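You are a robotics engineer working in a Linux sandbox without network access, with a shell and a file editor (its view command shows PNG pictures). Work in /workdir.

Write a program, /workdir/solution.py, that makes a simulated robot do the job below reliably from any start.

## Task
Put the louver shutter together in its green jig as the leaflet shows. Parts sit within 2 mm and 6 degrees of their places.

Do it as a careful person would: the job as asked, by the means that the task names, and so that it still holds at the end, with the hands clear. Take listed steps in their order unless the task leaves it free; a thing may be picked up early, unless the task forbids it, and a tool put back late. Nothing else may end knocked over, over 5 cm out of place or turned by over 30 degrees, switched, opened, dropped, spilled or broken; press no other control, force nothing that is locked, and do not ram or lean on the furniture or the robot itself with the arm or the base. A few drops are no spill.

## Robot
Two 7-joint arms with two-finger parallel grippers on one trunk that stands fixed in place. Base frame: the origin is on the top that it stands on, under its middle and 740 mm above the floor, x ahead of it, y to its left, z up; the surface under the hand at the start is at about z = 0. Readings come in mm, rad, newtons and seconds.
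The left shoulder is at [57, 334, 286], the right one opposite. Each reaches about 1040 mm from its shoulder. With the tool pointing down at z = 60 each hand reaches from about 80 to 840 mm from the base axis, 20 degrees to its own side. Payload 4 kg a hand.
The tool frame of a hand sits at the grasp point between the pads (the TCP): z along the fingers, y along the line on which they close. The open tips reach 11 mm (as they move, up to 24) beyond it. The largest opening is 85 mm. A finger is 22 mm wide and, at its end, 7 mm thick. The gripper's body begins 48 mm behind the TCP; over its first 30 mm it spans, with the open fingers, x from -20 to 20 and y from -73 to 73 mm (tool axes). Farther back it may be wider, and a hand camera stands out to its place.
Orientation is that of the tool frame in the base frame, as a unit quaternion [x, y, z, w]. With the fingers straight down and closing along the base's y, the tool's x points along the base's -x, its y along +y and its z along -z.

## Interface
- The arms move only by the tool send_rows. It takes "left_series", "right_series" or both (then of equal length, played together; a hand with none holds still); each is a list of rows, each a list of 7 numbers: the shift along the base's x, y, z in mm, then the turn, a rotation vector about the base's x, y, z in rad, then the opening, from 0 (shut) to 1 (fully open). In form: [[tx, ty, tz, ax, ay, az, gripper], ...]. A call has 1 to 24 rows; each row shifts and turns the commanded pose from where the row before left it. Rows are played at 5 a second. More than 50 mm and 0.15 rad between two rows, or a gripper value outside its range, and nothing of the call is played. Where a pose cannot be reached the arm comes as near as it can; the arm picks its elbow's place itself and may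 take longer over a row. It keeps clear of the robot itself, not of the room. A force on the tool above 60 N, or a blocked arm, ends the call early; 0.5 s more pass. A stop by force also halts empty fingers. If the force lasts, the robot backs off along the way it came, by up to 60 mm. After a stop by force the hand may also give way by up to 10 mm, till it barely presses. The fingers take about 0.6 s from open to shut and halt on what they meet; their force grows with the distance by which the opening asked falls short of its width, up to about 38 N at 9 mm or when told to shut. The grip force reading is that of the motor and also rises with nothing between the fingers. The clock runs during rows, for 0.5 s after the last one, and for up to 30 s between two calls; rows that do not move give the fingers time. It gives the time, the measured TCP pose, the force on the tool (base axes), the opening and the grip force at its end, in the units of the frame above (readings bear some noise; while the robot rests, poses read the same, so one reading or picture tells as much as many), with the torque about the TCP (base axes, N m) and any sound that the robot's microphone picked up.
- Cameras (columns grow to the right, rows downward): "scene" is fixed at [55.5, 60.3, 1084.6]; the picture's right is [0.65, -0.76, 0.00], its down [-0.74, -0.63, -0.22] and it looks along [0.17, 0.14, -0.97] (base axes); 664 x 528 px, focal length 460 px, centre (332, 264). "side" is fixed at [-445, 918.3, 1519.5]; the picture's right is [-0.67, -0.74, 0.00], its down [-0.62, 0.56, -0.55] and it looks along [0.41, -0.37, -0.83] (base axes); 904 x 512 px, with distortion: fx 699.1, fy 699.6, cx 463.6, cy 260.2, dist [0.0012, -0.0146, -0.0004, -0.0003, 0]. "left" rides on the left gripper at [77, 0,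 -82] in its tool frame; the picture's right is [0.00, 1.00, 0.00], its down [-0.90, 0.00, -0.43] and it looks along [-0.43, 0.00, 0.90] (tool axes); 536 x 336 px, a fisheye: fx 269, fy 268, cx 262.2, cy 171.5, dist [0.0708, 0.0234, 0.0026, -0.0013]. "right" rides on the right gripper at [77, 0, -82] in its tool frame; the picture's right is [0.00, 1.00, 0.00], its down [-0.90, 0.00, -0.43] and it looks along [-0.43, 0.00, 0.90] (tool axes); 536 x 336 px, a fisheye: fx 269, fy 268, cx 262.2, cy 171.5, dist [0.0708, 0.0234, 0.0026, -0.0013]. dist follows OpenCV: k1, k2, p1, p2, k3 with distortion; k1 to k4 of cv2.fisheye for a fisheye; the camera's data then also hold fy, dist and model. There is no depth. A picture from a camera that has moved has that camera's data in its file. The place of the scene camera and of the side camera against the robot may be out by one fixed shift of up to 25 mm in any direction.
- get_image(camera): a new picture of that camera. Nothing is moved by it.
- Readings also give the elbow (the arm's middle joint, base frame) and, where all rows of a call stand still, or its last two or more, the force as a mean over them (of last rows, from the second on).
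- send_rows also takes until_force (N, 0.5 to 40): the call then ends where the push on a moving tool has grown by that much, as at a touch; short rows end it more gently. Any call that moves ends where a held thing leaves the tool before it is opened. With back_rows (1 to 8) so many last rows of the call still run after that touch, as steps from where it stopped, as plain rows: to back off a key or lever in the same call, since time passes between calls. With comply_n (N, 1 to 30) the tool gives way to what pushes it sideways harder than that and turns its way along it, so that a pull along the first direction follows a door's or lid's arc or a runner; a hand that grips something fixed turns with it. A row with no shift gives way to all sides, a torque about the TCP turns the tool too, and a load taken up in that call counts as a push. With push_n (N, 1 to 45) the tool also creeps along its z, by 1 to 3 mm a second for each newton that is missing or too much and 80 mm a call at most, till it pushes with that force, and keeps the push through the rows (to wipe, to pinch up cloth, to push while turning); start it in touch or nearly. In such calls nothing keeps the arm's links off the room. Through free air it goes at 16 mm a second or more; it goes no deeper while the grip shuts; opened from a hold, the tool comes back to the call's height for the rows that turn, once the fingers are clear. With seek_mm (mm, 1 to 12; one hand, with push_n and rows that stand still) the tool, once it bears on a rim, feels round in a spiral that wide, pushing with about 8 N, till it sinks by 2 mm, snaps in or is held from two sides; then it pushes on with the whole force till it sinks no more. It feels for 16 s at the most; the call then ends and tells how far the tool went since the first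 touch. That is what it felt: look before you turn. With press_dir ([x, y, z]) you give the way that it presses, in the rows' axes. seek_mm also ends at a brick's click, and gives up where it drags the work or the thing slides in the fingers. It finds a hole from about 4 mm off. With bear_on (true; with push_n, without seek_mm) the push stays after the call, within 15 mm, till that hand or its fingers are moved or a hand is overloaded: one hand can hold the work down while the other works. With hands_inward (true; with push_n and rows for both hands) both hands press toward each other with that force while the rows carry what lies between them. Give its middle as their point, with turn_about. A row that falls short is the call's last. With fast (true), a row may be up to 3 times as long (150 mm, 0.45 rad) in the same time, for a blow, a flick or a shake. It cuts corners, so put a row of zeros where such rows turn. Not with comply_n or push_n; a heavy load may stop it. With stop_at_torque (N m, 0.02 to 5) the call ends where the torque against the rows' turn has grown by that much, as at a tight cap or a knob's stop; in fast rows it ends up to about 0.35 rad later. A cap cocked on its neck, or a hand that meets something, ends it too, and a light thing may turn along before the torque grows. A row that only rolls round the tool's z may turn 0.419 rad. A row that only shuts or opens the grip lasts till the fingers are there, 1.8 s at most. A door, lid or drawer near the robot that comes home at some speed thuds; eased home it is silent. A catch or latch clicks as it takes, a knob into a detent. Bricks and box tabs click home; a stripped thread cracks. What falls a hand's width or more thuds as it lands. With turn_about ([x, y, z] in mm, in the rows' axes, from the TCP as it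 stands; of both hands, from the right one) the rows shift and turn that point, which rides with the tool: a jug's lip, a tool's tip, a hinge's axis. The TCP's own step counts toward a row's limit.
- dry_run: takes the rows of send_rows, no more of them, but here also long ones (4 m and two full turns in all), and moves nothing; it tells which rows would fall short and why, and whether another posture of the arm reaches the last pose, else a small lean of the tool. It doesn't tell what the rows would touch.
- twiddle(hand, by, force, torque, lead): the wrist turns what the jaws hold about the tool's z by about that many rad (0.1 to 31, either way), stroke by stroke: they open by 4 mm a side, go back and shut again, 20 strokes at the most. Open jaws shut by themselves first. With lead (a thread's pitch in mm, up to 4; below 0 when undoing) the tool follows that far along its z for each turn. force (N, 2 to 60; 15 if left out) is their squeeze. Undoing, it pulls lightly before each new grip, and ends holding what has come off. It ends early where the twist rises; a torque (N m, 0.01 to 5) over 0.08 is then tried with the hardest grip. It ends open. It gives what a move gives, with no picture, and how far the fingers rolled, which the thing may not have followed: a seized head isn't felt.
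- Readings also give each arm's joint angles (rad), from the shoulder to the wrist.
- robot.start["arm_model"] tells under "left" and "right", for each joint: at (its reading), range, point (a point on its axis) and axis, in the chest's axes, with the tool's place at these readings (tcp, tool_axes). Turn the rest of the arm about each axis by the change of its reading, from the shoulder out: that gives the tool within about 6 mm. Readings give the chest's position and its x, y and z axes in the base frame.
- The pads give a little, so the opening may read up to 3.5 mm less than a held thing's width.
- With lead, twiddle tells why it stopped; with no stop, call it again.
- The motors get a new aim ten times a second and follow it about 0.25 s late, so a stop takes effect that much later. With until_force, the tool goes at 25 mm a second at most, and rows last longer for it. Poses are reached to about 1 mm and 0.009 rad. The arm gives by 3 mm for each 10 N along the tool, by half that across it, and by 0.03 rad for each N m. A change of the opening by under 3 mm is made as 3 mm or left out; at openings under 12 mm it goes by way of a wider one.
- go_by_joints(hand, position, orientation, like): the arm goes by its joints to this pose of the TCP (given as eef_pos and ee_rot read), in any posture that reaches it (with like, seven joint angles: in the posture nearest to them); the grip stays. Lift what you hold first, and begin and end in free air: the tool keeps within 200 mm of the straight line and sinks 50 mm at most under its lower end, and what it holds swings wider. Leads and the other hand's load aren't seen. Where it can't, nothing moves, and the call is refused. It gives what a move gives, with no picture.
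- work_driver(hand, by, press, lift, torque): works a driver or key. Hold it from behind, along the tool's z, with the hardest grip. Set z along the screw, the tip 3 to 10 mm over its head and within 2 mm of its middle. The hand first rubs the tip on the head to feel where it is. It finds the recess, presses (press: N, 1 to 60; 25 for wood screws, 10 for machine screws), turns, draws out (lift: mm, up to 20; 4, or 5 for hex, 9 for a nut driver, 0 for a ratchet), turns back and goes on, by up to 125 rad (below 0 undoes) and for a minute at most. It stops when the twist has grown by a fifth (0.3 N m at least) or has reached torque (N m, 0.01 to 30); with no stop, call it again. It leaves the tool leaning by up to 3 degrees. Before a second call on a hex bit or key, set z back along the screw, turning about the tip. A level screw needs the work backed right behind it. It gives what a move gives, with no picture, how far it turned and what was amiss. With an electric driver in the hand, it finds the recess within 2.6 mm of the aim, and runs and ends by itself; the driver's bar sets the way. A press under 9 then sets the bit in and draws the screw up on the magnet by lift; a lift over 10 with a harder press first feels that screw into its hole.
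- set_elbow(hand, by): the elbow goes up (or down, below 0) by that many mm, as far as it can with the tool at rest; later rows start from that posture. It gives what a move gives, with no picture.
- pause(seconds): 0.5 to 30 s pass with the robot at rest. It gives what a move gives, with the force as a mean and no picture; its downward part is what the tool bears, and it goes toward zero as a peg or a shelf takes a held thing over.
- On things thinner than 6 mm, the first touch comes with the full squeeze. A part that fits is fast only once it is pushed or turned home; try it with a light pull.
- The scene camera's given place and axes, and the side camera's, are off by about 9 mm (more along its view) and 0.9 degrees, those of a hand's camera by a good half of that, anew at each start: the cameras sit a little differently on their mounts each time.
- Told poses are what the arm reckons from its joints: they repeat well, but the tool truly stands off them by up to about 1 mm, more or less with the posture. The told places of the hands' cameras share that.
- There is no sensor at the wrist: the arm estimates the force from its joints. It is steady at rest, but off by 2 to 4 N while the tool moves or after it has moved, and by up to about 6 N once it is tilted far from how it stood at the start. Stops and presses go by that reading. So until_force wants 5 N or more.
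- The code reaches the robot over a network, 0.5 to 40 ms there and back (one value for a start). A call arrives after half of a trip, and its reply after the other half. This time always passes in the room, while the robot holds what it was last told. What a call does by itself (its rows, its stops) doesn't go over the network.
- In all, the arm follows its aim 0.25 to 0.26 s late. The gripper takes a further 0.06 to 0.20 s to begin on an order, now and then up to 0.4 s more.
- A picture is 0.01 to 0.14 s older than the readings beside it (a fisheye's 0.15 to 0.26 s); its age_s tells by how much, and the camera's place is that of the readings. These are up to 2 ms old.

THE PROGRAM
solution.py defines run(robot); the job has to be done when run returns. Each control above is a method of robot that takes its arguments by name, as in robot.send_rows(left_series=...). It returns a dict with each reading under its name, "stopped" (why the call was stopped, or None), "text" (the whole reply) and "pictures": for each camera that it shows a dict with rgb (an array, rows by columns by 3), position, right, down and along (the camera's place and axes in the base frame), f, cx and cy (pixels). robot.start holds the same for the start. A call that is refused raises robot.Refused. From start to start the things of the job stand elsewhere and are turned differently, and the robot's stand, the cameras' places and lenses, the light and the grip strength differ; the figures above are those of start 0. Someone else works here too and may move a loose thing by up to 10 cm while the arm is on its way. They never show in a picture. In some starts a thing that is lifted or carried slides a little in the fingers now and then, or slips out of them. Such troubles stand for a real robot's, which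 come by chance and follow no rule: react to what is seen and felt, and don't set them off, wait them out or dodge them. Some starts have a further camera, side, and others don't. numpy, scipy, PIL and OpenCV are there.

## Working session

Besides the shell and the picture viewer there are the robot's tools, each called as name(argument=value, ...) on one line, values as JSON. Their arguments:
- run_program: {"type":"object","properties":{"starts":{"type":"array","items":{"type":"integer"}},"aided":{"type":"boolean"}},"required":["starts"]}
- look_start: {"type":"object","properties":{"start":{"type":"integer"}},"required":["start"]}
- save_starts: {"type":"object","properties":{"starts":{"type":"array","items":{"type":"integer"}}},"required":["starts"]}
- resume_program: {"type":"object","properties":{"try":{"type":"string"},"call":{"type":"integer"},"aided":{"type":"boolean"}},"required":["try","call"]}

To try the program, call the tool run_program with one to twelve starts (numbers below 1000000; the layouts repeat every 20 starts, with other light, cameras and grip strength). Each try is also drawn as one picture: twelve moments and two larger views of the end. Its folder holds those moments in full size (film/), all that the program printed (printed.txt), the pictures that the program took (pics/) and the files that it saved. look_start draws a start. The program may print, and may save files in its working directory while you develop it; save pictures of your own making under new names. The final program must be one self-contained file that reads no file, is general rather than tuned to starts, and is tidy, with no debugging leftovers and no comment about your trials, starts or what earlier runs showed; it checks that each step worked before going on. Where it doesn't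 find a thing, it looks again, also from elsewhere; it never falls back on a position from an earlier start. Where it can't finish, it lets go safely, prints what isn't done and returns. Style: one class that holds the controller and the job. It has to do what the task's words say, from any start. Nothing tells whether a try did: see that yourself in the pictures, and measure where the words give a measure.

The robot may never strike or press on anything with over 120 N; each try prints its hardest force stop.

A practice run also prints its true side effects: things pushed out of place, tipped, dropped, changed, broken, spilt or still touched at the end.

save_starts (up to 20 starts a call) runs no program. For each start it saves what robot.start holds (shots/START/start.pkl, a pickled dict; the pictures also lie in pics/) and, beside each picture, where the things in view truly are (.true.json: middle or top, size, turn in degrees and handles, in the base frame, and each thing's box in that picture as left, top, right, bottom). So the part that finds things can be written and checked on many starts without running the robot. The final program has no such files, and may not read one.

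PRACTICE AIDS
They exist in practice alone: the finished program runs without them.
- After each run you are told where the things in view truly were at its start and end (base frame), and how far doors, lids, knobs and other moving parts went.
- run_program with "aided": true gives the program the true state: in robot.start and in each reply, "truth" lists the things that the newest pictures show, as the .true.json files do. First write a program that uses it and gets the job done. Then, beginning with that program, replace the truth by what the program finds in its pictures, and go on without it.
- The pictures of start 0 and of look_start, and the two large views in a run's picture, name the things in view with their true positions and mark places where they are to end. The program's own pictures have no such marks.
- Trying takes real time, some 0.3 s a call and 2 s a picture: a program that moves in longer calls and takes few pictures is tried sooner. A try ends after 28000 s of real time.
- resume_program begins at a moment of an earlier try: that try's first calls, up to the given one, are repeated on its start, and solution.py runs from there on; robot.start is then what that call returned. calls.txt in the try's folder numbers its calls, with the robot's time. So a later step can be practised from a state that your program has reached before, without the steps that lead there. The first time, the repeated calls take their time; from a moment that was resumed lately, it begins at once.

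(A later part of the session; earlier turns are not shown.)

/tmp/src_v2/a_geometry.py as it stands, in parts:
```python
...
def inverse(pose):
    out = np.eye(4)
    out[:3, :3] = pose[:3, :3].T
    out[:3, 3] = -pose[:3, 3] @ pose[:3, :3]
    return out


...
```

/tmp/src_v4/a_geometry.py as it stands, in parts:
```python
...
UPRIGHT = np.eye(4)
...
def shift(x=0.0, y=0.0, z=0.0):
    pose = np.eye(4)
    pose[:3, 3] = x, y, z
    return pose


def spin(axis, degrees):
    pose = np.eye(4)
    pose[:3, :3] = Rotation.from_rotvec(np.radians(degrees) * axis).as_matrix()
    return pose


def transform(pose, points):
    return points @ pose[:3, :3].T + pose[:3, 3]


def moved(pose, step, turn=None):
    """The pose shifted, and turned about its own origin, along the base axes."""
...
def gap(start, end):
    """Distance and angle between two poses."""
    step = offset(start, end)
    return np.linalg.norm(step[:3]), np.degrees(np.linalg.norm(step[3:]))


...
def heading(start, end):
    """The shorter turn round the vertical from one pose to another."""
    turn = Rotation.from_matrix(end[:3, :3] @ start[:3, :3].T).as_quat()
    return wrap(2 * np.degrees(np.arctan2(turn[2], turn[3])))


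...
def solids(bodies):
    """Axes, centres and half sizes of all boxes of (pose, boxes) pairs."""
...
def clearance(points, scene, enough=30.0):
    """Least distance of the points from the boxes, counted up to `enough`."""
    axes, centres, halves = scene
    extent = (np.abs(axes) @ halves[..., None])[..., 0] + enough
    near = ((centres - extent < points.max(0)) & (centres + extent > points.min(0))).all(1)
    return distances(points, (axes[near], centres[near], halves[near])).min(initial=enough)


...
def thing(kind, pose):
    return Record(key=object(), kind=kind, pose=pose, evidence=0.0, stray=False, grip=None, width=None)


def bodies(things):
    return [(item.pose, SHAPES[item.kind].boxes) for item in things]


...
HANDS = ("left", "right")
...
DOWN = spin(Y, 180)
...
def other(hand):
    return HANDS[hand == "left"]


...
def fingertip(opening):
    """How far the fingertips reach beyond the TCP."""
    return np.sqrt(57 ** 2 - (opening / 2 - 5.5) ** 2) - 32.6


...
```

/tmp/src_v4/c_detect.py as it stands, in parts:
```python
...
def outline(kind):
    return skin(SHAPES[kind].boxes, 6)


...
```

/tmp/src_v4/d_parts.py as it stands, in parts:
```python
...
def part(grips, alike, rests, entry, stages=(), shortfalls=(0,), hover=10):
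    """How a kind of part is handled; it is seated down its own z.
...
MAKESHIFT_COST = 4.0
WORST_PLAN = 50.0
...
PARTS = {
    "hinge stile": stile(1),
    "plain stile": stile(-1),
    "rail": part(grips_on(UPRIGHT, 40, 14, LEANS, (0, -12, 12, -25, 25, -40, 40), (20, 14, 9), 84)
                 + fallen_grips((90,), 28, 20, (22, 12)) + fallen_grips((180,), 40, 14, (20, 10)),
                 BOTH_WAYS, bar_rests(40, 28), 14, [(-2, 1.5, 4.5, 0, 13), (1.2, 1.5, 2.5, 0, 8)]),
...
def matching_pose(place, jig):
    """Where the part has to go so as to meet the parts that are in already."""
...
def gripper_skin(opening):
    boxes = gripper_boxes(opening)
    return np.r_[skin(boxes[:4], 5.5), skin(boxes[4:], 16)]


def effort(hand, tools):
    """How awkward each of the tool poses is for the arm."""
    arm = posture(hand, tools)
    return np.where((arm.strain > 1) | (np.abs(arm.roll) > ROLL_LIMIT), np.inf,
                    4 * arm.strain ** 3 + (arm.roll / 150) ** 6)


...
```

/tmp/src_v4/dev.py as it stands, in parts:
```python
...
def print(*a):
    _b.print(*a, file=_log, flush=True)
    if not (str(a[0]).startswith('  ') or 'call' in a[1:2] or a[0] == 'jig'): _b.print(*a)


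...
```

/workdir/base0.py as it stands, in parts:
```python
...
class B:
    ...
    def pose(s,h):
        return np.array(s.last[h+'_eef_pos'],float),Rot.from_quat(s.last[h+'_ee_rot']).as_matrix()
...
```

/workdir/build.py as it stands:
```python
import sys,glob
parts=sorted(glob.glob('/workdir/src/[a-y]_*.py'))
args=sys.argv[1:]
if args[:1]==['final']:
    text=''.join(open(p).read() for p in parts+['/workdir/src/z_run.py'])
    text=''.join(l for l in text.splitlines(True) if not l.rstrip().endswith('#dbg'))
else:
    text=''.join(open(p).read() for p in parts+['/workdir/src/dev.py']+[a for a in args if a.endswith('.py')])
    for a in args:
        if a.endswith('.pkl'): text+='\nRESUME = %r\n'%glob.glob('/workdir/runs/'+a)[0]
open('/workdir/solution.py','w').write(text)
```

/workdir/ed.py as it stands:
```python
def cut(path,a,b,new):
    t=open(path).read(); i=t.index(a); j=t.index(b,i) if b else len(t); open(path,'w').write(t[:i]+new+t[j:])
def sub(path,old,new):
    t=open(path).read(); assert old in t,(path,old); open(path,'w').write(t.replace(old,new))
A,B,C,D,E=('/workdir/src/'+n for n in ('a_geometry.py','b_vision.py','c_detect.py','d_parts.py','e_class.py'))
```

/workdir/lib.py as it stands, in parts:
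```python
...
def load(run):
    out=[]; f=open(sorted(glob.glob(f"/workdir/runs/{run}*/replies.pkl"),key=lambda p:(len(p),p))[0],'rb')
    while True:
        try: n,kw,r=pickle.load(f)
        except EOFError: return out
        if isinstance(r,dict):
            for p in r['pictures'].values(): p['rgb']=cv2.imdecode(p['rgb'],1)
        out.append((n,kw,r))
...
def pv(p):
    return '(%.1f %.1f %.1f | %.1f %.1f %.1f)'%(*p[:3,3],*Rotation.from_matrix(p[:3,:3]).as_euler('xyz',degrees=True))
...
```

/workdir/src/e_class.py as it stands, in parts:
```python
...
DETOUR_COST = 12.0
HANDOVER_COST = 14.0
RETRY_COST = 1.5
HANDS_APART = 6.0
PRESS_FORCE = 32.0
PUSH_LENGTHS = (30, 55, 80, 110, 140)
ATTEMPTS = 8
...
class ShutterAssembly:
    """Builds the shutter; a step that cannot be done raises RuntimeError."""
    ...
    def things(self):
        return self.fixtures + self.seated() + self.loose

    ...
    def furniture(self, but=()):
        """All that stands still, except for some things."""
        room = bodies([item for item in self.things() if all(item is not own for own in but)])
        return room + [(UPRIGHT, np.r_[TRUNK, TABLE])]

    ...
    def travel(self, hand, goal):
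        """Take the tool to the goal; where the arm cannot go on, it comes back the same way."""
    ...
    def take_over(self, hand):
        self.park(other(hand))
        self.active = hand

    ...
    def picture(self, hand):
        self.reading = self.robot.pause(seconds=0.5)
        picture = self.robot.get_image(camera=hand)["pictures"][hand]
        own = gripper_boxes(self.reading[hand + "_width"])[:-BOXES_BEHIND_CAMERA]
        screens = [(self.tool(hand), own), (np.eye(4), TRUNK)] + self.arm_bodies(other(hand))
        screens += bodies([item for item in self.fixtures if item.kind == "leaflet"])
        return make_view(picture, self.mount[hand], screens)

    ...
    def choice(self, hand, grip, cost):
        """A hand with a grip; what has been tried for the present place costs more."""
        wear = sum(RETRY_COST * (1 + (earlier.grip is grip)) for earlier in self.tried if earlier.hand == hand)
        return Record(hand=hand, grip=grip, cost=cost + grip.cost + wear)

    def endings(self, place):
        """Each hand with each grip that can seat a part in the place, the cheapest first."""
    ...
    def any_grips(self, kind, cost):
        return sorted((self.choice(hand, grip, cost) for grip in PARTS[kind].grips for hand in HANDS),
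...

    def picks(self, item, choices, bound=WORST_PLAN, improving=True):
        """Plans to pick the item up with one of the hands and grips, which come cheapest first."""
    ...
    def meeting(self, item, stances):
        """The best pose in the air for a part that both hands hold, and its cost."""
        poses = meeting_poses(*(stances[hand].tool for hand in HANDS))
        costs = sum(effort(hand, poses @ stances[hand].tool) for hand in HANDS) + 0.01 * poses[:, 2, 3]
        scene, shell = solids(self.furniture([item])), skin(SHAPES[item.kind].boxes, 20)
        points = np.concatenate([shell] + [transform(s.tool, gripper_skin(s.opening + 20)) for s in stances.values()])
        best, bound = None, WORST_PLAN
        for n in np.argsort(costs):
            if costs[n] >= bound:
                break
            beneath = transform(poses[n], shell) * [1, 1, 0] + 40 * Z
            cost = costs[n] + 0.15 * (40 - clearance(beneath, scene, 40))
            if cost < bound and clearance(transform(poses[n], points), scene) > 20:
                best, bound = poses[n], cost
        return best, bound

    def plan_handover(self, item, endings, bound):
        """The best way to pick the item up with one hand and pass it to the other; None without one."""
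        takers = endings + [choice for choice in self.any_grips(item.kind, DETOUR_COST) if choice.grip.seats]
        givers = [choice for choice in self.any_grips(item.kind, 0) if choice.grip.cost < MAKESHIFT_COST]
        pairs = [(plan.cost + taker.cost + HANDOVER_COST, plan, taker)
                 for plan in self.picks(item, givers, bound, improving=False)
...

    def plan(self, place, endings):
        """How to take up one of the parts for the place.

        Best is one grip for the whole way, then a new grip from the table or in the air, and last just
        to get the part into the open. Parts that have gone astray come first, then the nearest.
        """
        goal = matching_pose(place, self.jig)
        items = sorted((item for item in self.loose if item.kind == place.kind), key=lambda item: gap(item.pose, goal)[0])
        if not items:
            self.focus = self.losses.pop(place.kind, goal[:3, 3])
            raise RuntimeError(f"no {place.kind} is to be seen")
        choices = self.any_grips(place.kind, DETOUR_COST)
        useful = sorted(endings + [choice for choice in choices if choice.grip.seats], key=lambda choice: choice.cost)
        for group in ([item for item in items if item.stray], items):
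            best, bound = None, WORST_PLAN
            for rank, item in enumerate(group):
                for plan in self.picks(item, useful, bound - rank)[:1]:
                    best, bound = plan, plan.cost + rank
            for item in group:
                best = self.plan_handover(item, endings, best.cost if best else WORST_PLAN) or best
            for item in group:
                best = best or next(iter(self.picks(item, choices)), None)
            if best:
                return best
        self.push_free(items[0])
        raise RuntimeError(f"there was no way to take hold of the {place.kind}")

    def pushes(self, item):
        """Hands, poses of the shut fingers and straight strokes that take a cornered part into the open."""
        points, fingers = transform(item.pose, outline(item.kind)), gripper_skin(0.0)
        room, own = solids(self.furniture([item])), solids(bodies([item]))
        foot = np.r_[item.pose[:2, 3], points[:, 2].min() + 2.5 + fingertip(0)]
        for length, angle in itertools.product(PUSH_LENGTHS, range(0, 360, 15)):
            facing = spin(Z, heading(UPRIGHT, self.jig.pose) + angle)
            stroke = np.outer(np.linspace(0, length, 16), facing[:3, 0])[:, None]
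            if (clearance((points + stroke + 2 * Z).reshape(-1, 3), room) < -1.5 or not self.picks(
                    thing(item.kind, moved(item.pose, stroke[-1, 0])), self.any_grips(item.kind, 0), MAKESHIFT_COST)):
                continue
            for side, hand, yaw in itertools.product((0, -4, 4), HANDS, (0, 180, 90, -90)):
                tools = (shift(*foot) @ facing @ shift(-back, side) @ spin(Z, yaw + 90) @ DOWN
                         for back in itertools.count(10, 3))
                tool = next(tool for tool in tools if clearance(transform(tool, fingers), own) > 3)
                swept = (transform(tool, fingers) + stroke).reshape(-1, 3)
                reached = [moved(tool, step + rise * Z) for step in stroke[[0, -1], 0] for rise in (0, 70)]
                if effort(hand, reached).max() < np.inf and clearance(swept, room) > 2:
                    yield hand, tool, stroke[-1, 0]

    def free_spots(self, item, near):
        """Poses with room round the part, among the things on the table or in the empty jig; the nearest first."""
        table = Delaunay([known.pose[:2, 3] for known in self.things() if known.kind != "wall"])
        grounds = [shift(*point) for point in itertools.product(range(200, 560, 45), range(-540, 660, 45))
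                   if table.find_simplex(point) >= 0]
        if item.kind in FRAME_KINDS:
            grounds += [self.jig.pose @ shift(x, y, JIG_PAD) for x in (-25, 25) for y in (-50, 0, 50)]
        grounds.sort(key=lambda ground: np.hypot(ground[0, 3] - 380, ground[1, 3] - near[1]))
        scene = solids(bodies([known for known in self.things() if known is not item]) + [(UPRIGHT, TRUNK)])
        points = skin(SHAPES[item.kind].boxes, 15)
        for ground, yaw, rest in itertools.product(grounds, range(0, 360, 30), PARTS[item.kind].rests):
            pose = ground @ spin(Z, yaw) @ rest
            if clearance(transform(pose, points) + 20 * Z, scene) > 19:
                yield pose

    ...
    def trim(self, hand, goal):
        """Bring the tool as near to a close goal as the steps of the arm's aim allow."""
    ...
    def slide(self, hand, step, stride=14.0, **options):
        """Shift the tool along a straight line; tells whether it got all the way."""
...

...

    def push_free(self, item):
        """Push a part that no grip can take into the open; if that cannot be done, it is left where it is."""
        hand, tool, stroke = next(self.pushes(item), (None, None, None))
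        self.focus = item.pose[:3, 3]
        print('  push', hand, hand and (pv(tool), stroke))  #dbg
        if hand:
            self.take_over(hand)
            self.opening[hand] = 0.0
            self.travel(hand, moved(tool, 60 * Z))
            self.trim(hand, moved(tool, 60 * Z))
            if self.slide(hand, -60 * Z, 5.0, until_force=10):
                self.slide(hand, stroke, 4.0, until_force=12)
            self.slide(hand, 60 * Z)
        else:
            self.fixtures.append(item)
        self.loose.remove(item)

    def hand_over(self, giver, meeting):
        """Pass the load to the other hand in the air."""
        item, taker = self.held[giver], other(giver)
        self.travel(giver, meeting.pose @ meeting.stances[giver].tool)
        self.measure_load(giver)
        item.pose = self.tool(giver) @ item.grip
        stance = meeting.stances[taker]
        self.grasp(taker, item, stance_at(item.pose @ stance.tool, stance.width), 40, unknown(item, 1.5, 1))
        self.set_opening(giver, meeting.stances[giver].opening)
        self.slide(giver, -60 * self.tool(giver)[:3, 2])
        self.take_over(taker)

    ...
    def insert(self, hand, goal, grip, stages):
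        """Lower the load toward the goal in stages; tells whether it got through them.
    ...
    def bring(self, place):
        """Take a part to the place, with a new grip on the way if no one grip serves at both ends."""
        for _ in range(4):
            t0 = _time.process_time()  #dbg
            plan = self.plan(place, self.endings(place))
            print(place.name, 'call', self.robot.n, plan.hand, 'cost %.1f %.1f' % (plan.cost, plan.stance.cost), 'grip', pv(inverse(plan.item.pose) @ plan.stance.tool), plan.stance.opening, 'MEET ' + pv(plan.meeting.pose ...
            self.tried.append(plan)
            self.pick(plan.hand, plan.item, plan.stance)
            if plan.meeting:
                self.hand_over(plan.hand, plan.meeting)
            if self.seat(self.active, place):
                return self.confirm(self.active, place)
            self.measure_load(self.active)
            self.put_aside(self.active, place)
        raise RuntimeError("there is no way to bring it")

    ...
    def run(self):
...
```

```bash
kill -- -$(cat /tmp/bash_jobs.1000/439c9b2ae2e9/pid); cd /workdir && cat > /tmp/gap1.py <<'EOF'
import sys; sys.path.insert(0,'/workdir')
from lib import *
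import cProfile,pstats
def mk(state,J):
    job=ShutterAssembly.__new__(ShutterAssembly); vars(job).update({'tried':[],'losses':{},'focus':None,**pickle.load(open('/workdir/runs/'+state,'rb'))})
    d=np.r_[J,0]-job.jig.pose[:3,3]*[1,1,0]
    for i in job.things(): i.pose=moved(i.pose,d)
    return job
job=mk('027_start19/state_502.pkl',(237,220)); kind='slat'
place=next(p for p in job.places if not p.item and p.kind==kind); J=job.jig.pose
job.loose=[i for i in job.loose if i.kind!=kind]
it=thing(kind,shift(*J[:2,3],2.9)@shift(-14,-188)@spin(Z,1)@spin(X,90)); it.stray=True; job.loose.append(it)
def pf(item):
    t0=time.time(); r=next(job.pushes(item),None); print('push',time.time()-t0, r and (r[0],pv(r[1]),r[2]))
job.push_free=pf
def go():
    try: job.plan(place,job.endings(place))
    except RuntimeError as e: print(e)
cProfile.run('go()','/tmp/prof'); pstats.Stats('/tmp/prof').sort_stats('cumtime').print_stats(10)
EOF
timeout 300 python3 /tmp/gap1.py | cut -c1-150
```

```text
push 12.317014455795288 None
there was no way to take hold of the slat
Fri Dec 25 19:27:32 2026    /tmp/prof

         1409914 function calls (1409762 primitive calls) in 15.404 seconds

   Ordered by: cumulative time
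   List reduced from 201 to 10 due to restriction <10>

   ncalls  tottime  percall  cumtime  percall filename:lineno(function)
        1    0.000    0.000   15.404   15.404 {built-in method builtins.exec}
        1    0.000    0.000   15.404   15.404 <string>:1(<module>)
        1    0.000    0.000   15.404   15.404 /tmp/gap1.py:16(go)
        1    0.000    0.000   15.090   15.090 /workdir/src/e_class.py:386(plan)
     9410    0.234    0.000   13.756    0.001 /workdir/src/a_geometry.py:124(clearance)
     9410    3.220    0.000   12.425    0.001 /workdir/src/a_geometry.py:117(distances)
        1    0.000    0.000   12.317   12.317 /tmp/gap1.py:13(pf)
    147/3    0.000    0.000   12.317    4.106 {built-in method builtins.next}
        1    0.060    0.060   12.317   12.317 /workdir/src/e_class.py:413(pushes)
     3088    0.136    0.000   10.350    0.003 /workdir/src/d_parts.py:159(best_stance)
```

```bash
cd /workdir && cat > /tmp/gap2.py <<'EOF'
exec(open('/tmp/gap1.py').read().split('def pf')[0])
self=job; item=it
points, fingers = transform(item.pose, outline(item.kind)), gripper_skin(0.0)
room, own = solids(self.furniture([item])), solids(bodies([item]))
print([ (f.kind,pv(inverse(J)@f.pose)) for f in job.fixtures])
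for length, angle in itertools.product(PUSH_LENGTHS, range(0, 360, 15)):
    facing = spin(Z, heading(UPRIGHT, self.jig.pose) + angle)
    stroke = np.outer(np.linspace(0, length, 16), facing[:3, 0])[:, None]
    c=clearance((points + stroke + 2 * Z).reshape(-1, 3), room)
    if c>-1.5:
        p=self.picks(thing(item.kind, moved(item.pose, stroke[-1, 0])), self.any_grips(item.kind, 0), 30)
        print(length,angle,round(c,1),p and (p[0].hand,round(p[0].cost,1),pv(inverse(item.pose)@p[0].stance.tool)))
for g in PARTS['slat'].grips[:60:4]: print(round(g.cost,2),g.width,pv(g.tool))
EOF
timeout 300 python3 /tmp/gap2.py | cut -c1-250
```

```text
[('jig', '(0.0 -0.0 0.0 | 0.0 0.0 -0.0)'), ('leaflet', '(213.9 0.1 -6.0 | -0.0 30.0 -0.0)'), ('wall', '(213.9 -21.0 -12.0 | -0.0 0.0 -0.0)'), ('rack', '(-35.0 -330.2 -11.9 | -0.0 0.0 0.1)'), ('peg block', '(170.4 -90.3 -11.9 | -0.0 0.0 -0.1)')]
30 0 1.7 []
30 180 1.7 []
30 195 1.7 []
30 210 1.7 ('left', np.float64(4.9), '(-75.4 24.0 14.6 | 90.0 -0.0 -14.0)')
30 225 0.2 ('left', np.float64(25.3), '(-70.8 24.0 20.9 | 90.0 -0.0 -14.0)')
30 315 -0.5 ('left', np.float64(3.6), '(81.6 24.0 21.6 | 90.0 0.0 -14.0)')
30 330 1.7 ('left', np.float64(5.2), '(86.5 24.0 15.4 | 90.0 0.0 -14.0)')
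30 345 1.7 []
55 0 1.7 []
55 180 1.7 []
55 195 1.7 ('left', np.float64(5.0), '(-102.6 24.0 13.3 | 90.0 -0.0 -14.0)')
55 345 1.7 ('left', np.float64(5.6), '(103.7 24.0 15.1 | 90.0 0.0 -14.0)')
80 0 1.7 []
80 180 1.7 ('right', np.float64(9.7), '(-119.2 24.0 -1.3 | 90.0 -0.0 -14.0)')
80 195 1.6 ('left', np.float64(2.3), '(-96.8 24.0 19.4 | 90.0 -0.0 -14.0)')
80 345 1.2 ('left', np.float64(1.6), '(101.9 22.0 22.0 | 90.0 0.0 -0.0)')
110 0 1.7 ('left', np.float64(2.0), '(155.0 22.0 1.8 | 90.0 0.0 -0.0)')
110 345 1.5 ('left', np.float64(1.3), '(130.8 22.0 30.2 | 90.0 0.0 -0.0)')
140 0 1.7 []
140 345 1.2 ('left', np.float64(1.1), '(134.6 22.0 38.5 | 90.0 0.0 -0.0)')
0.0 5.6 (-3.8 0.0 25.8 | 180.0 9.0 180.0)
0.06 5.6 (-5.9 0.0 26.3 | 180.0 14.0 180.0)
0.3 26 (25.0 -22.0 0.0 | 90.0 0.0 -180.0)
0.45 26 (-45.0 -22.0 0.0 | 90.0 0.0 -180.0)
0.49 26 (5.8 -24.0 0.0 | -90.0 0.0 14.0)
0.6 26 (45.0 -22.0 0.0 | 90.0 0.0 -180.0)
0.64 26 (-19.2 -24.0 0.0 | -90.0 0.0 14.0)
0.72 5.6 (-10.7 0.0 26.7 | 180.0 26.0 180.0)
0.79 26 (19.2 -24.0 0.0 | 90.0 0.0 166.0)
0.9 26 (55.0 -22.0 0.0 | 90.0 0.0 -180.0)
0.94 26 (-50.8 -24.0 0.0 | 90.0 0.0 166.0)
1.09 26 (39.2 -24.0 0.0 | 90.0 0.0 166.0)
1.2 5.6 (-3.8 0.0 30.8 | 180.0 9.0 180.0)
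1.24 26 (-49.2 -24.0 0.0 | -90.0 0.0 14.0)
1.32 5.6 (-10.7 0.0 29.7 | 180.0 26.0 180.0)
```

```bash
cd /workdir && cat > /tmp/gap2.py <<'EOF'
exec(open('/tmp/gap1.py').read().split('def pf')[0])
self=job; item=it
points, fingers = transform(item.pose, outline(item.kind)), gripper_skin(0.0)
room, own = solids(self.furniture([item])), solids(bodies([item]))
foot = np.r_[item.pose[:2, 3], points[:, 2].min() + 2.5 + fingertip(0)]
for length, angle in ((110,0),(80,180)):
    facing = spin(Z, heading(UPRIGHT, self.jig.pose) + angle)
    stroke = np.outer(np.linspace(0, length, 16), facing[:3, 0])[:, None]
    for side, hand, yaw in itertools.product((0, -4), HANDS, (0, 180, 90, -90)):
                tools = (shift(*foot) @ facing @ shift(-back, side) @ spin(Z, yaw + 90) @ DOWN
                         for back in itertools.count(10, 3))
                tool = next(tool for tool in tools if clearance(transform(tool, fingers), own) > 3)
                swept = (transform(tool, fingers) + stroke).reshape(-1, 3)
                reached = [moved(tool, step + rise * Z) for step in stroke[[0, -1], 0] for rise in (0, 70)]
                print(length,side,hand,yaw,pv(tool),effort(hand, reached), round(clearance(swept, room),1))
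EOF
timeout 300 python3 /tmp/gap2.py | cut -c1-250
```

```text
110 0 left 0 (138.0 31.9 26.6 | 180.0 0.0 -90.0) [ inf 0.26 2.6  0.04] -6.0
110 0 left 180 (138.0 31.9 26.6 | 180.0 0.0 90.0) [ inf  inf 3.52 0.95] -6.0
110 0 left 90 (138.0 31.9 26.6 | 180.0 0.0 0.0) [ inf 0.27 2.61 0.04] 1.0
110 0 left -90 (138.0 31.9 26.6 | -180.0 0.0 -180.0) [ inf 0.37 2.9  0.33] -9.4
110 0 right 0 (138.0 31.9 26.6 | 180.0 0.0 -90.0) [ inf  inf 1.66 1.1 ] -6.0
110 0 right 180 (138.0 31.9 26.6 | 180.0 0.0 90.0) [1.71 0.01 0.56 0.  ] -6.0
110 0 right 90 (138.0 31.9 26.6 | 180.0 0.0 0.0) [1.73 0.03 0.57 0.01] 1.0
110 0 right -90 (138.0 31.9 26.6 | -180.0 0.0 -180.0) [1.81 0.11 0.79 0.23] -9.4
110 -4 left 0 (138.0 27.9 26.6 | 180.0 0.0 -90.0) [ inf 0.23 2.41 0.03] -6.0
110 -4 left 180 (138.0 27.9 26.6 | 180.0 0.0 90.0) [ inf  inf 3.34 0.96] -6.0
110 -4 left 90 (138.0 27.9 26.6 | 180.0 0.0 0.0) [ inf 0.24 2.42 0.03] 1.0
110 -4 left -90 (138.0 27.9 26.6 | -180.0 0.0 -180.0) [ inf 0.34 2.7  0.32] -9.4
110 -4 right 0 (138.0 27.9 26.6 | 180.0 0.0 -90.0) [ inf  inf 1.73 1.09] -6.0
110 -4 right 180 (138.0 27.9 26.6 | 180.0 0.0 90.0) [1.89 0.01 0.63 0.  ] -6.0
110 -4 right 90 (138.0 27.9 26.6 | 180.0 0.0 0.0) [1.9  0.03 0.64 0.01] 1.0
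110 -4 right -90 (138.0 27.9 26.6 | -180.0 0.0 -180.0) [1.99 0.11 0.87 0.23] -9.4
80 0 left 0 (308.0 32.1 26.6 | 180.0 0.0 90.0) [1.74 0.67 4.26 1.09] 2.5
80 0 left 180 (308.0 32.1 26.6 | 180.0 0.0 -90.0) [1.07 0.   3.23 0.07] 2.5
80 0 left 90 (308.0 32.1 26.6 | -180.0 0.0 -180.0) [1.49 0.42 3.49 0.32] 2.5
80 0 left -90 (308.0 32.1 26.6 | 180.0 0.0 0.0) [1.08 0.   3.24 0.07] 2.5
80 0 right 0 (308.0 32.1 26.6 | 180.0 0.0 90.0) [0.14 0.   0.76 0.  ] 2.5
80 0 right 180 (308.0 32.1 26.6 | 180.0 0.0 -90.0) [0.97 0.83 1.98 1.22] 2.5
80 0 right 90 (308.0 32.1 26.6 | -180.0 0.0 -180.0) [0.47 0.33 0.96 0.2 ] 2.5
80 0 right -90 (308.0 32.1 26.6 | 180.0 0.0 0.0) [0.14 0.   0.76 0.01] 2.5
80 -4 left 0 (308.0 36.1 26.6 | 180.0 0.0 90.0) [1.83 0.66 4.48 1.09] 0.8
80 -4 left 180 (308.0 36.1 26.6 | 180.0 0.0 -90.0) [1.17 0.   3.47 0.08] 0.8
80 -4 left 90 (308.0 36.1 26.6 | -180.0 0.0 -180.0) [1.6  0.43 3.73 0.34] -1.2
80 -4 left -90 (308.0 36.1 26.6 | 180.0 0.0 0.0) [1.17 0.   3.48 0.08] -1.2
80 -4 right 0 (308.0 36.1 26.6 | 180.0 0.0 90.0) [0.11 0.   0.67 0.  ] 0.8
80 -4 right 180 (308.0 36.1 26.6 | 180.0 0.0 -90.0) [0.96 0.84 1.9  1.23] 0.8
80 -4 right 90 (308.0 36.1 26.6 | -180.0 0.0 -180.0) [0.44 0.32 0.87 0.2 ] -1.2
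80 -4 right -90 (308.0 36.1 26.6 | 180.0 0.0 0.0) [0.12 0.   0.68 0.01] -1.2
```

```bash
cd /workdir && tail -3 runs/030_start20/calls.txt | cut -c1-200; cat > exp/drag.py <<'EOF'

def experiment(job):
    d = np.array([237.5, 220.3, 0]) - job.jig.pose[:3, 3] * [1, 1, 0]
    job.loose = []
    for i in job.things(): i.pose = moved(i.pose, d)
    job.held = dict.fromkeys(HANDS); job.opening = dict.fromkeys(HANDS, 85.0)
    hand = 'right'
    def slat():
        job.picture(hand)
        t = [t for t in job.robot.truth if 'slat' in t['name'] and t['centre'][2] < 10]
        print('slat', [(x['centre'], x.get('turn'), x.get('yaw'), x['tilt']) for x in t], job.reading['right_ft_force'])
        return np.array(t[0]['centre']) if t else None
    job.opening[hand] = 0.0
    c = np.array([223, 32, 3.])
    job.travel(hand, shift(*c[:2], 120) @ spin(Z, -180) @ DOWN)
    slat()
    for force, step in ((6, -4), (12, -4), (22, -4)):
        tool = shift(*c[:2], 6 + fingertip(0) + 8) @ spin(Z, -180) @ DOWN
        job.trim(hand, tool)
        job.slide(hand, -14 * Z, 1.5, until_force=force)
        print('touch', pv(job.tool(hand)), job.reading['right_ft_force'])
        job.slide(hand, step * Y, 1.0)
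        print('dragged', pv(job.tool(hand)), job.reading['right_ft_force'])
        job.slide(hand, 60 * Z)
        n = slat()
        c = c if n is None else n
    for force, step in ((6, 15), (15, 15)):
        tool = shift(*c[:2], 6 + fingertip(0) + 8) @ spin(Z, -180) @ DOWN
        job.trim(hand, tool)
        job.slide(hand, -14 * Z, 1.5, until_force=6)
        print('touch', pv(job.tool(hand)), job.reading['right_ft_force'])
        job.slide(hand, step * X, 2.0, push_n=force)
        print('dragged', pv(job.tool(hand)), job.reading['right_ft_force'])
        job.slide(hand, 60 * Z)
        n = slat()
        c = c if n is None else n
EOF
python3 build.py exp/drag.py 027_start19/state_502.pkl; grep -c . runs/030_start20/calls.txt; grep -n "" runs/030_start20/calls.txt | sed -n '640,720p' | cut -c1-110 | awk 'NR%6==0'
```

```text
960 1968.5 s send_rows
961 1969.2 s send_rows
962 1971.1 s send_rows
962
645:645 1180.0 s send_rows
651:651 1207.9 s send_rows
657:657 1216.8 s pause
663:663 1233.8 s send_rows
669:669 1245.0 s get_image
675:675 1255.9 s get_image
681:681 1283.6 s pause
687:687 1294.5 s pause
693:693 1310.2 s pause
699:699 1319.5 s pause
705:705 1331.8 s send_rows
711:711 1341.5 s send_rows
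717:717 1350.5 s send_rows
```

resume_program(try="030_start20", call=962, aided=true)

```text
start 20: the program ran to its end; ended at 2029 s after 41 calls; force stops 0; side effects: none; picture: runs/031_start20/film.png
truly, at the start (base frame, mm): hinge stile middle [205.0, 453.0, 14.0], turned 174.0 degrees; plain stile middle [284.0, 532.0, 14.0], turned 177.0 degrees; shutter rail middle [339.0, -200.0, 14.0], turned 176.0 degrees; cover strip middle [277.0, 590.0, 5.0], turned 0.0 degrees; shutter rail middle [520.0, -81.0, 14.0], turned -79.0 degrees; cover strip middle [319.0, 653.0, 5.0], turned 0.0 degrees; corner peg middle [336.0, -14.0, 19.0], turned 83.0 degrees; corner peg middle [262.0, 12.0, 19.0], turned 154.0 degrees; corner peg middle [366.0, -59.0, 19.0], turned 104.0 degrees; corner peg middle [349.0, 18.0, 19.0], turned -73.0 degrees; louver slat middle [202.0, -26.0, 22.0], turned -90.0 degrees; louver slat middle [202.0, -54.0, 22.0], turned -90.0 degrees; louver slat middle [202.0, -82.0, 22.0], turned -90.0 degrees; louver slat middle [202.0, -110.0, 22.0], turned -90.0 degrees; louver slat middle [202.0, -138.0, 22.0], turned -90.0 degrees; louver slat middle [202.0, -166.0, 22.0], turned -90.0 degrees
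truly, at the end (base frame, mm): 
slat [([223.0, 32.0, 3.0], None, 92.0, 180)] [0.3, -0.1, -0.4]
touch (223.1 32.5 29.7 | 179.9 -0.2 -0.2) [0.6, 0.3, 0.5]
dragged (223.2 28.1 29.4 | -180.0 -0.2 -0.2) [-0.1, 0.7, 0.2]
slat [([223.0, 31.0, 3.0], None, 92.0, 180)] [-0.6, 0.6, -1.1]
touch (223.3 31.3 29.7 | 179.9 -0.2 -0.2) [-1.0, -1.2, -0.1]
dragged (223.4 27.2 29.4 | -180.0 -0.2 -0.2) [-0.9, -0.6, -1.6]
slat [] [-0.7, -0.7, -1.3]
touch (223.3 31.3 29.7 | -179.8 -0.2 -0.2) [-1.5, -0.2, 11.6]
dragged (223.3 31.1 29.7 | -179.5 -0.2 -0.2) [-3.0, 4.3, 10.1]
slat [([223.0, 27.0, 3.0], None, 92.0, 180)] [-0.4, 0.2, 1.1]
touch (223.0 27.4 29.8 | 179.9 -0.2 -0.2) [-0.2, 0.4, 1.5]
dragged (236.7 28.3 29.4 | -179.9 0.0 0.0) [-3.8, 0.0, 7.5]
slat [([237.0, 28.0, 3.0], None, 92.0, 180)] [-1.7, -0.6, 0.5]
touch (237.0 28.6 29.7 | 179.9 -0.2 -0.2) [-1.4, 0.2, 0.9]
dragged (249.0 29.9 29.4 | -179.8 0.1 0.1) [-7.8, 0.1, 16.6]
slat [] [-1.4, 0.1, -0.6]
calls 543 real 25 cpu 2 robot t 2029.1
```

```bash
cd /workdir && cat > /tmp/e2.py <<'EOF'
import sys; sys.path.insert(0,'/workdir')
from ed import *
cut(E,'    def pushes(self, item):','    def free_spots','''    def pushes(self, item):
        """Hands, poses of the shut fingers and straight strokes that take a cornered part into the open.

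        The fingers stand behind a peg, and on top of any other part.
        """
        points, fingers = transform(item.pose, outline(item.kind)), gripper_skin(0.0)
        room, own = solids(self.furniture([item])), solids(bodies([item]))
        foot = np.r_[item.pose[:2, 3], points[:, 2].min() + 2.5 + fingertip(0)]
        outward, distance = (-X, 3) if item.kind == "peg" else (Z, 0)
        for length, angle in itertools.product(PUSH_LENGTHS, range(0, 360, 15)):
            facing = spin(Z, heading(UPRIGHT, self.jig.pose) + angle)
            stroke = np.outer(np.linspace(0, length, 12), facing[:3, 0])[:, None]
            if (clearance((points + stroke + 2 * Z).reshape(-1, 3), room) < -1.5 or not self.picks(
                    thing(item.kind, moved(item.pose, stroke[-1, 0])), self.any_grips(item.kind, 0), MAKESHIFT_COST)):
                continue
            for hand, yaw in itertools.product((self.active, other(self.active)), (90, -90, 0, 180)):
                tools = (shift(*foot) @ facing @ shift(*outward * n) @ spin(Z, yaw) @ DOWN for n in itertools.count(3))
                tool = next(tool for tool in tools if clearance(transform(tool, fingers), own) > distance)
                swept = (transform(tool, fingers) + stroke).reshape(-1, 3)
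                reached = [moved(tool, step + rise * Z) for step in stroke[[0, -1], 0] for rise in (0, 70)]
                if effort(hand, reached).max() < np.inf and clearance(swept, room) > 1.5:
                    yield hand, tool, stroke[-1, 0]

''')
cut(E,'    def push_free(self, item):','    def hand_over','''    def push_free(self, item, hand, tool, stroke):
        """Shift a part that no grip can take into the open, where it has to be found anew."""
        print('  push', hand, pv(tool), stroke)  #dbg
        self.focus = item.pose[:3, 3]
        self.take_over(hand)
        self.opening[hand] = 0.0
        self.travel(hand, moved(tool, 60 * Z))
        self.trim(hand, moved(tool, 60 * Z))
        self.loose.remove(item)
        arrived = self.slide(hand, -60 * Z, 5.0, until_force=8)
        if item.kind != "peg":
            self.slide(hand, stroke, 3.0, push_n=7, until_force=20)
        elif arrived:
            self.slide(hand, stroke, 4.0, until_force=12)
        self.slide(hand, 60 * Z)

''')
sub(E,'''                return best
        self.push_free(items[0])
        raise RuntimeError(f"there was no way to take hold of the {place.kind}")
''','''                return best
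            for item in group:
                for push in self.pushes(item):
                    self.push_free(item, *push)
                    raise RuntimeError(f"the {place.kind} had to be pushed free")
        raise RuntimeError(f"there is no way to take hold of the {place.kind}")
''')
sub(E,'PUSH_LENGTHS = (30, 55, 80, 110, 140)','PUSH_LENGTHS = (16, 30, 55, 80, 110)')
EOF
python3 /tmp/e2.py && cat > /tmp/gap.py <<'EOF'
import sys; sys.path.insert(0,'/workdir')
from lib import *
def mk(state,J):
    job=ShutterAssembly.__new__(ShutterAssembly); vars(job).update({'tried':[],'losses':{},'focus':None,**pickle.load(open('/workdir/runs/'+state,'rb'))})
    d=np.r_[J,0]-job.jig.pose[:3,3]*[1,1,0]
    for i in job.things(): i.pose=moved(i.pose,d)
    return job
class Pushed(Exception): pass
for Jxy in [(237,220),(237,-80),(337,-80)]:
    job=mk('027_start19/state_502.pkl',Jxy); kind='slat'
    place=next(p for p in job.places if not p.item and p.kind==kind); J=job.jig.pose
    job.loose=[i for i in job.loose if i.kind!=kind]
    def pf(item,*a): raise Pushed(a)
    job.push_free=pf; room=solids(job.furniture()); out=[]; t0=time.time(); tm=0; en=job.endings(place)
    for x,y,yaw in itertools.product((-60,-14,30),(-185.5,-190,-197,-208),(0,)):
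        pose=shift(*J[:2,3],2.9)@shift(x,y)@spin(Z,yaw)@spin(X,90)
        if clearance(transform(pose,outline(kind))+Z,room)<0: continue
        it=thing(kind,pose); it.stray=True; job.loose.append(it); t1=time.time()
        try:
            p=job.plan(place,en); r='m' if p.meeting else 'p'
        except Pushed as e: r='push%d@%d'%(np.linalg.norm(e.args[0][2]),np.degrees(np.arctan2(*e.args[0][2][1::-1])))
        except RuntimeError: r='STUCK'
        tm=max(tm,time.time()-t1)
        out.append(f'{x},{y}:{r}'); job.loose.remove(it)
    print(Jxy,' '.join(out),'%.1f'%tm,flush=True)
EOF
timeout 550 python3 /tmp/gap.py
```

```text
(237, 220) -60,-185.5:push29@-179 -60,-190:push29@-179 -60,-197:push29@-179 -60,-208:m -14,-185.5:push109@0 -14,-190:push29@-29 -14,-197:push30@-164 -14,-208:m 30,-185.5:push54@0 30,-190:push29@-29 30,-197:push29@-14 30,-208:m 16.2
(237, -80) -14,-185.5:push109@0 -14,-190:push29@-29 -14,-197:push29@-14 -14,-208:m 30,-185.5:push54@0 30,-190:push29@-29 30,-197:push29@-14 30,-208:m 15.4
(337, -80) -60,-185.5:push29@-179 -60,-190:push29@-179 -60,-197:push15@-179 -60,-208:m -14,-185.5:push80@-179 -14,-190:push29@-149 -14,-197:push30@-164 -14,-208:m 30,-185.5:push54@0 30,-190:push29@-29 30,-197:push29@-14 30,-208:m 14.1
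```

```bash
cd /workdir && cat > /tmp/e3.py <<'EOF'
import sys; sys.path.insert(0,'/workdir')
from ed import *
cut(E,'    def plan(self, place, endings):','    def pushes','''    def best_plan(self, items, endings):
        """How to take up one of the items, the first rather than the later ones; None if there is no way.

        Best is one grip for the whole way, then a new grip from the table or in the air, and last just
        to get the part into the open.
        """
        choices = self.any_grips(items[0].kind, DETOUR_COST)
        useful = sorted(endings + [choice for choice in choices if choice.grip.seats], key=lambda choice: choice.cost)
        best, bound = None, WORST_PLAN
        for rank, item in enumerate(items):
            for plan in self.picks(item, useful, bound - rank)[:1]:
                best, bound = plan, plan.cost + rank
        for item in items:
            best = self.plan_handover(item, endings, best.cost if best else WORST_PLAN) or best
        for item in items:
            best = best or next(iter(self.picks(item, choices)), None)
        return best

    def plan(self, place):
        """A plan for a part that has gone astray, or else for a near one; a cornered part is pushed free first."""
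        goal, endings = matching_pose(place, self.jig), self.endings(place)
        items = [item for item in self.loose if item.kind == place.kind]
        if not items:
            self.focus = self.losses.pop(place.kind, goal[:3, 3])
            raise RuntimeError(f"no {place.kind} is to be seen")
        items.sort(key=lambda item: gap(item.pose, goal)[0])
        for group in filter(None, ([item for item in items if item.stray], items)):
            best = self.best_plan(group, endings)
            if not best or best.item.stray and best.stance.cost + len(self.tried) > CRAMPED_COST:
                for item, push in ((item, push) for item in group for push in self.pushes(item)):
                    self.push_free(item, *push)
                    raise RuntimeError(f"the {place.kind} had to be pushed free")
            if best:
                return best
        raise RuntimeError(f"there is no way to take hold of the {place.kind}")

''')
sub(E,'self.plan(place, self.endings(place))','self.plan(place)')
sub(E,'RETRY_COST = 1.5\n','RETRY_COST = 1.5\nCRAMPED_COST = 10.0\n')
EOF
python3 /tmp/e3.py && python3 build.py
```

```text
(no output)
```

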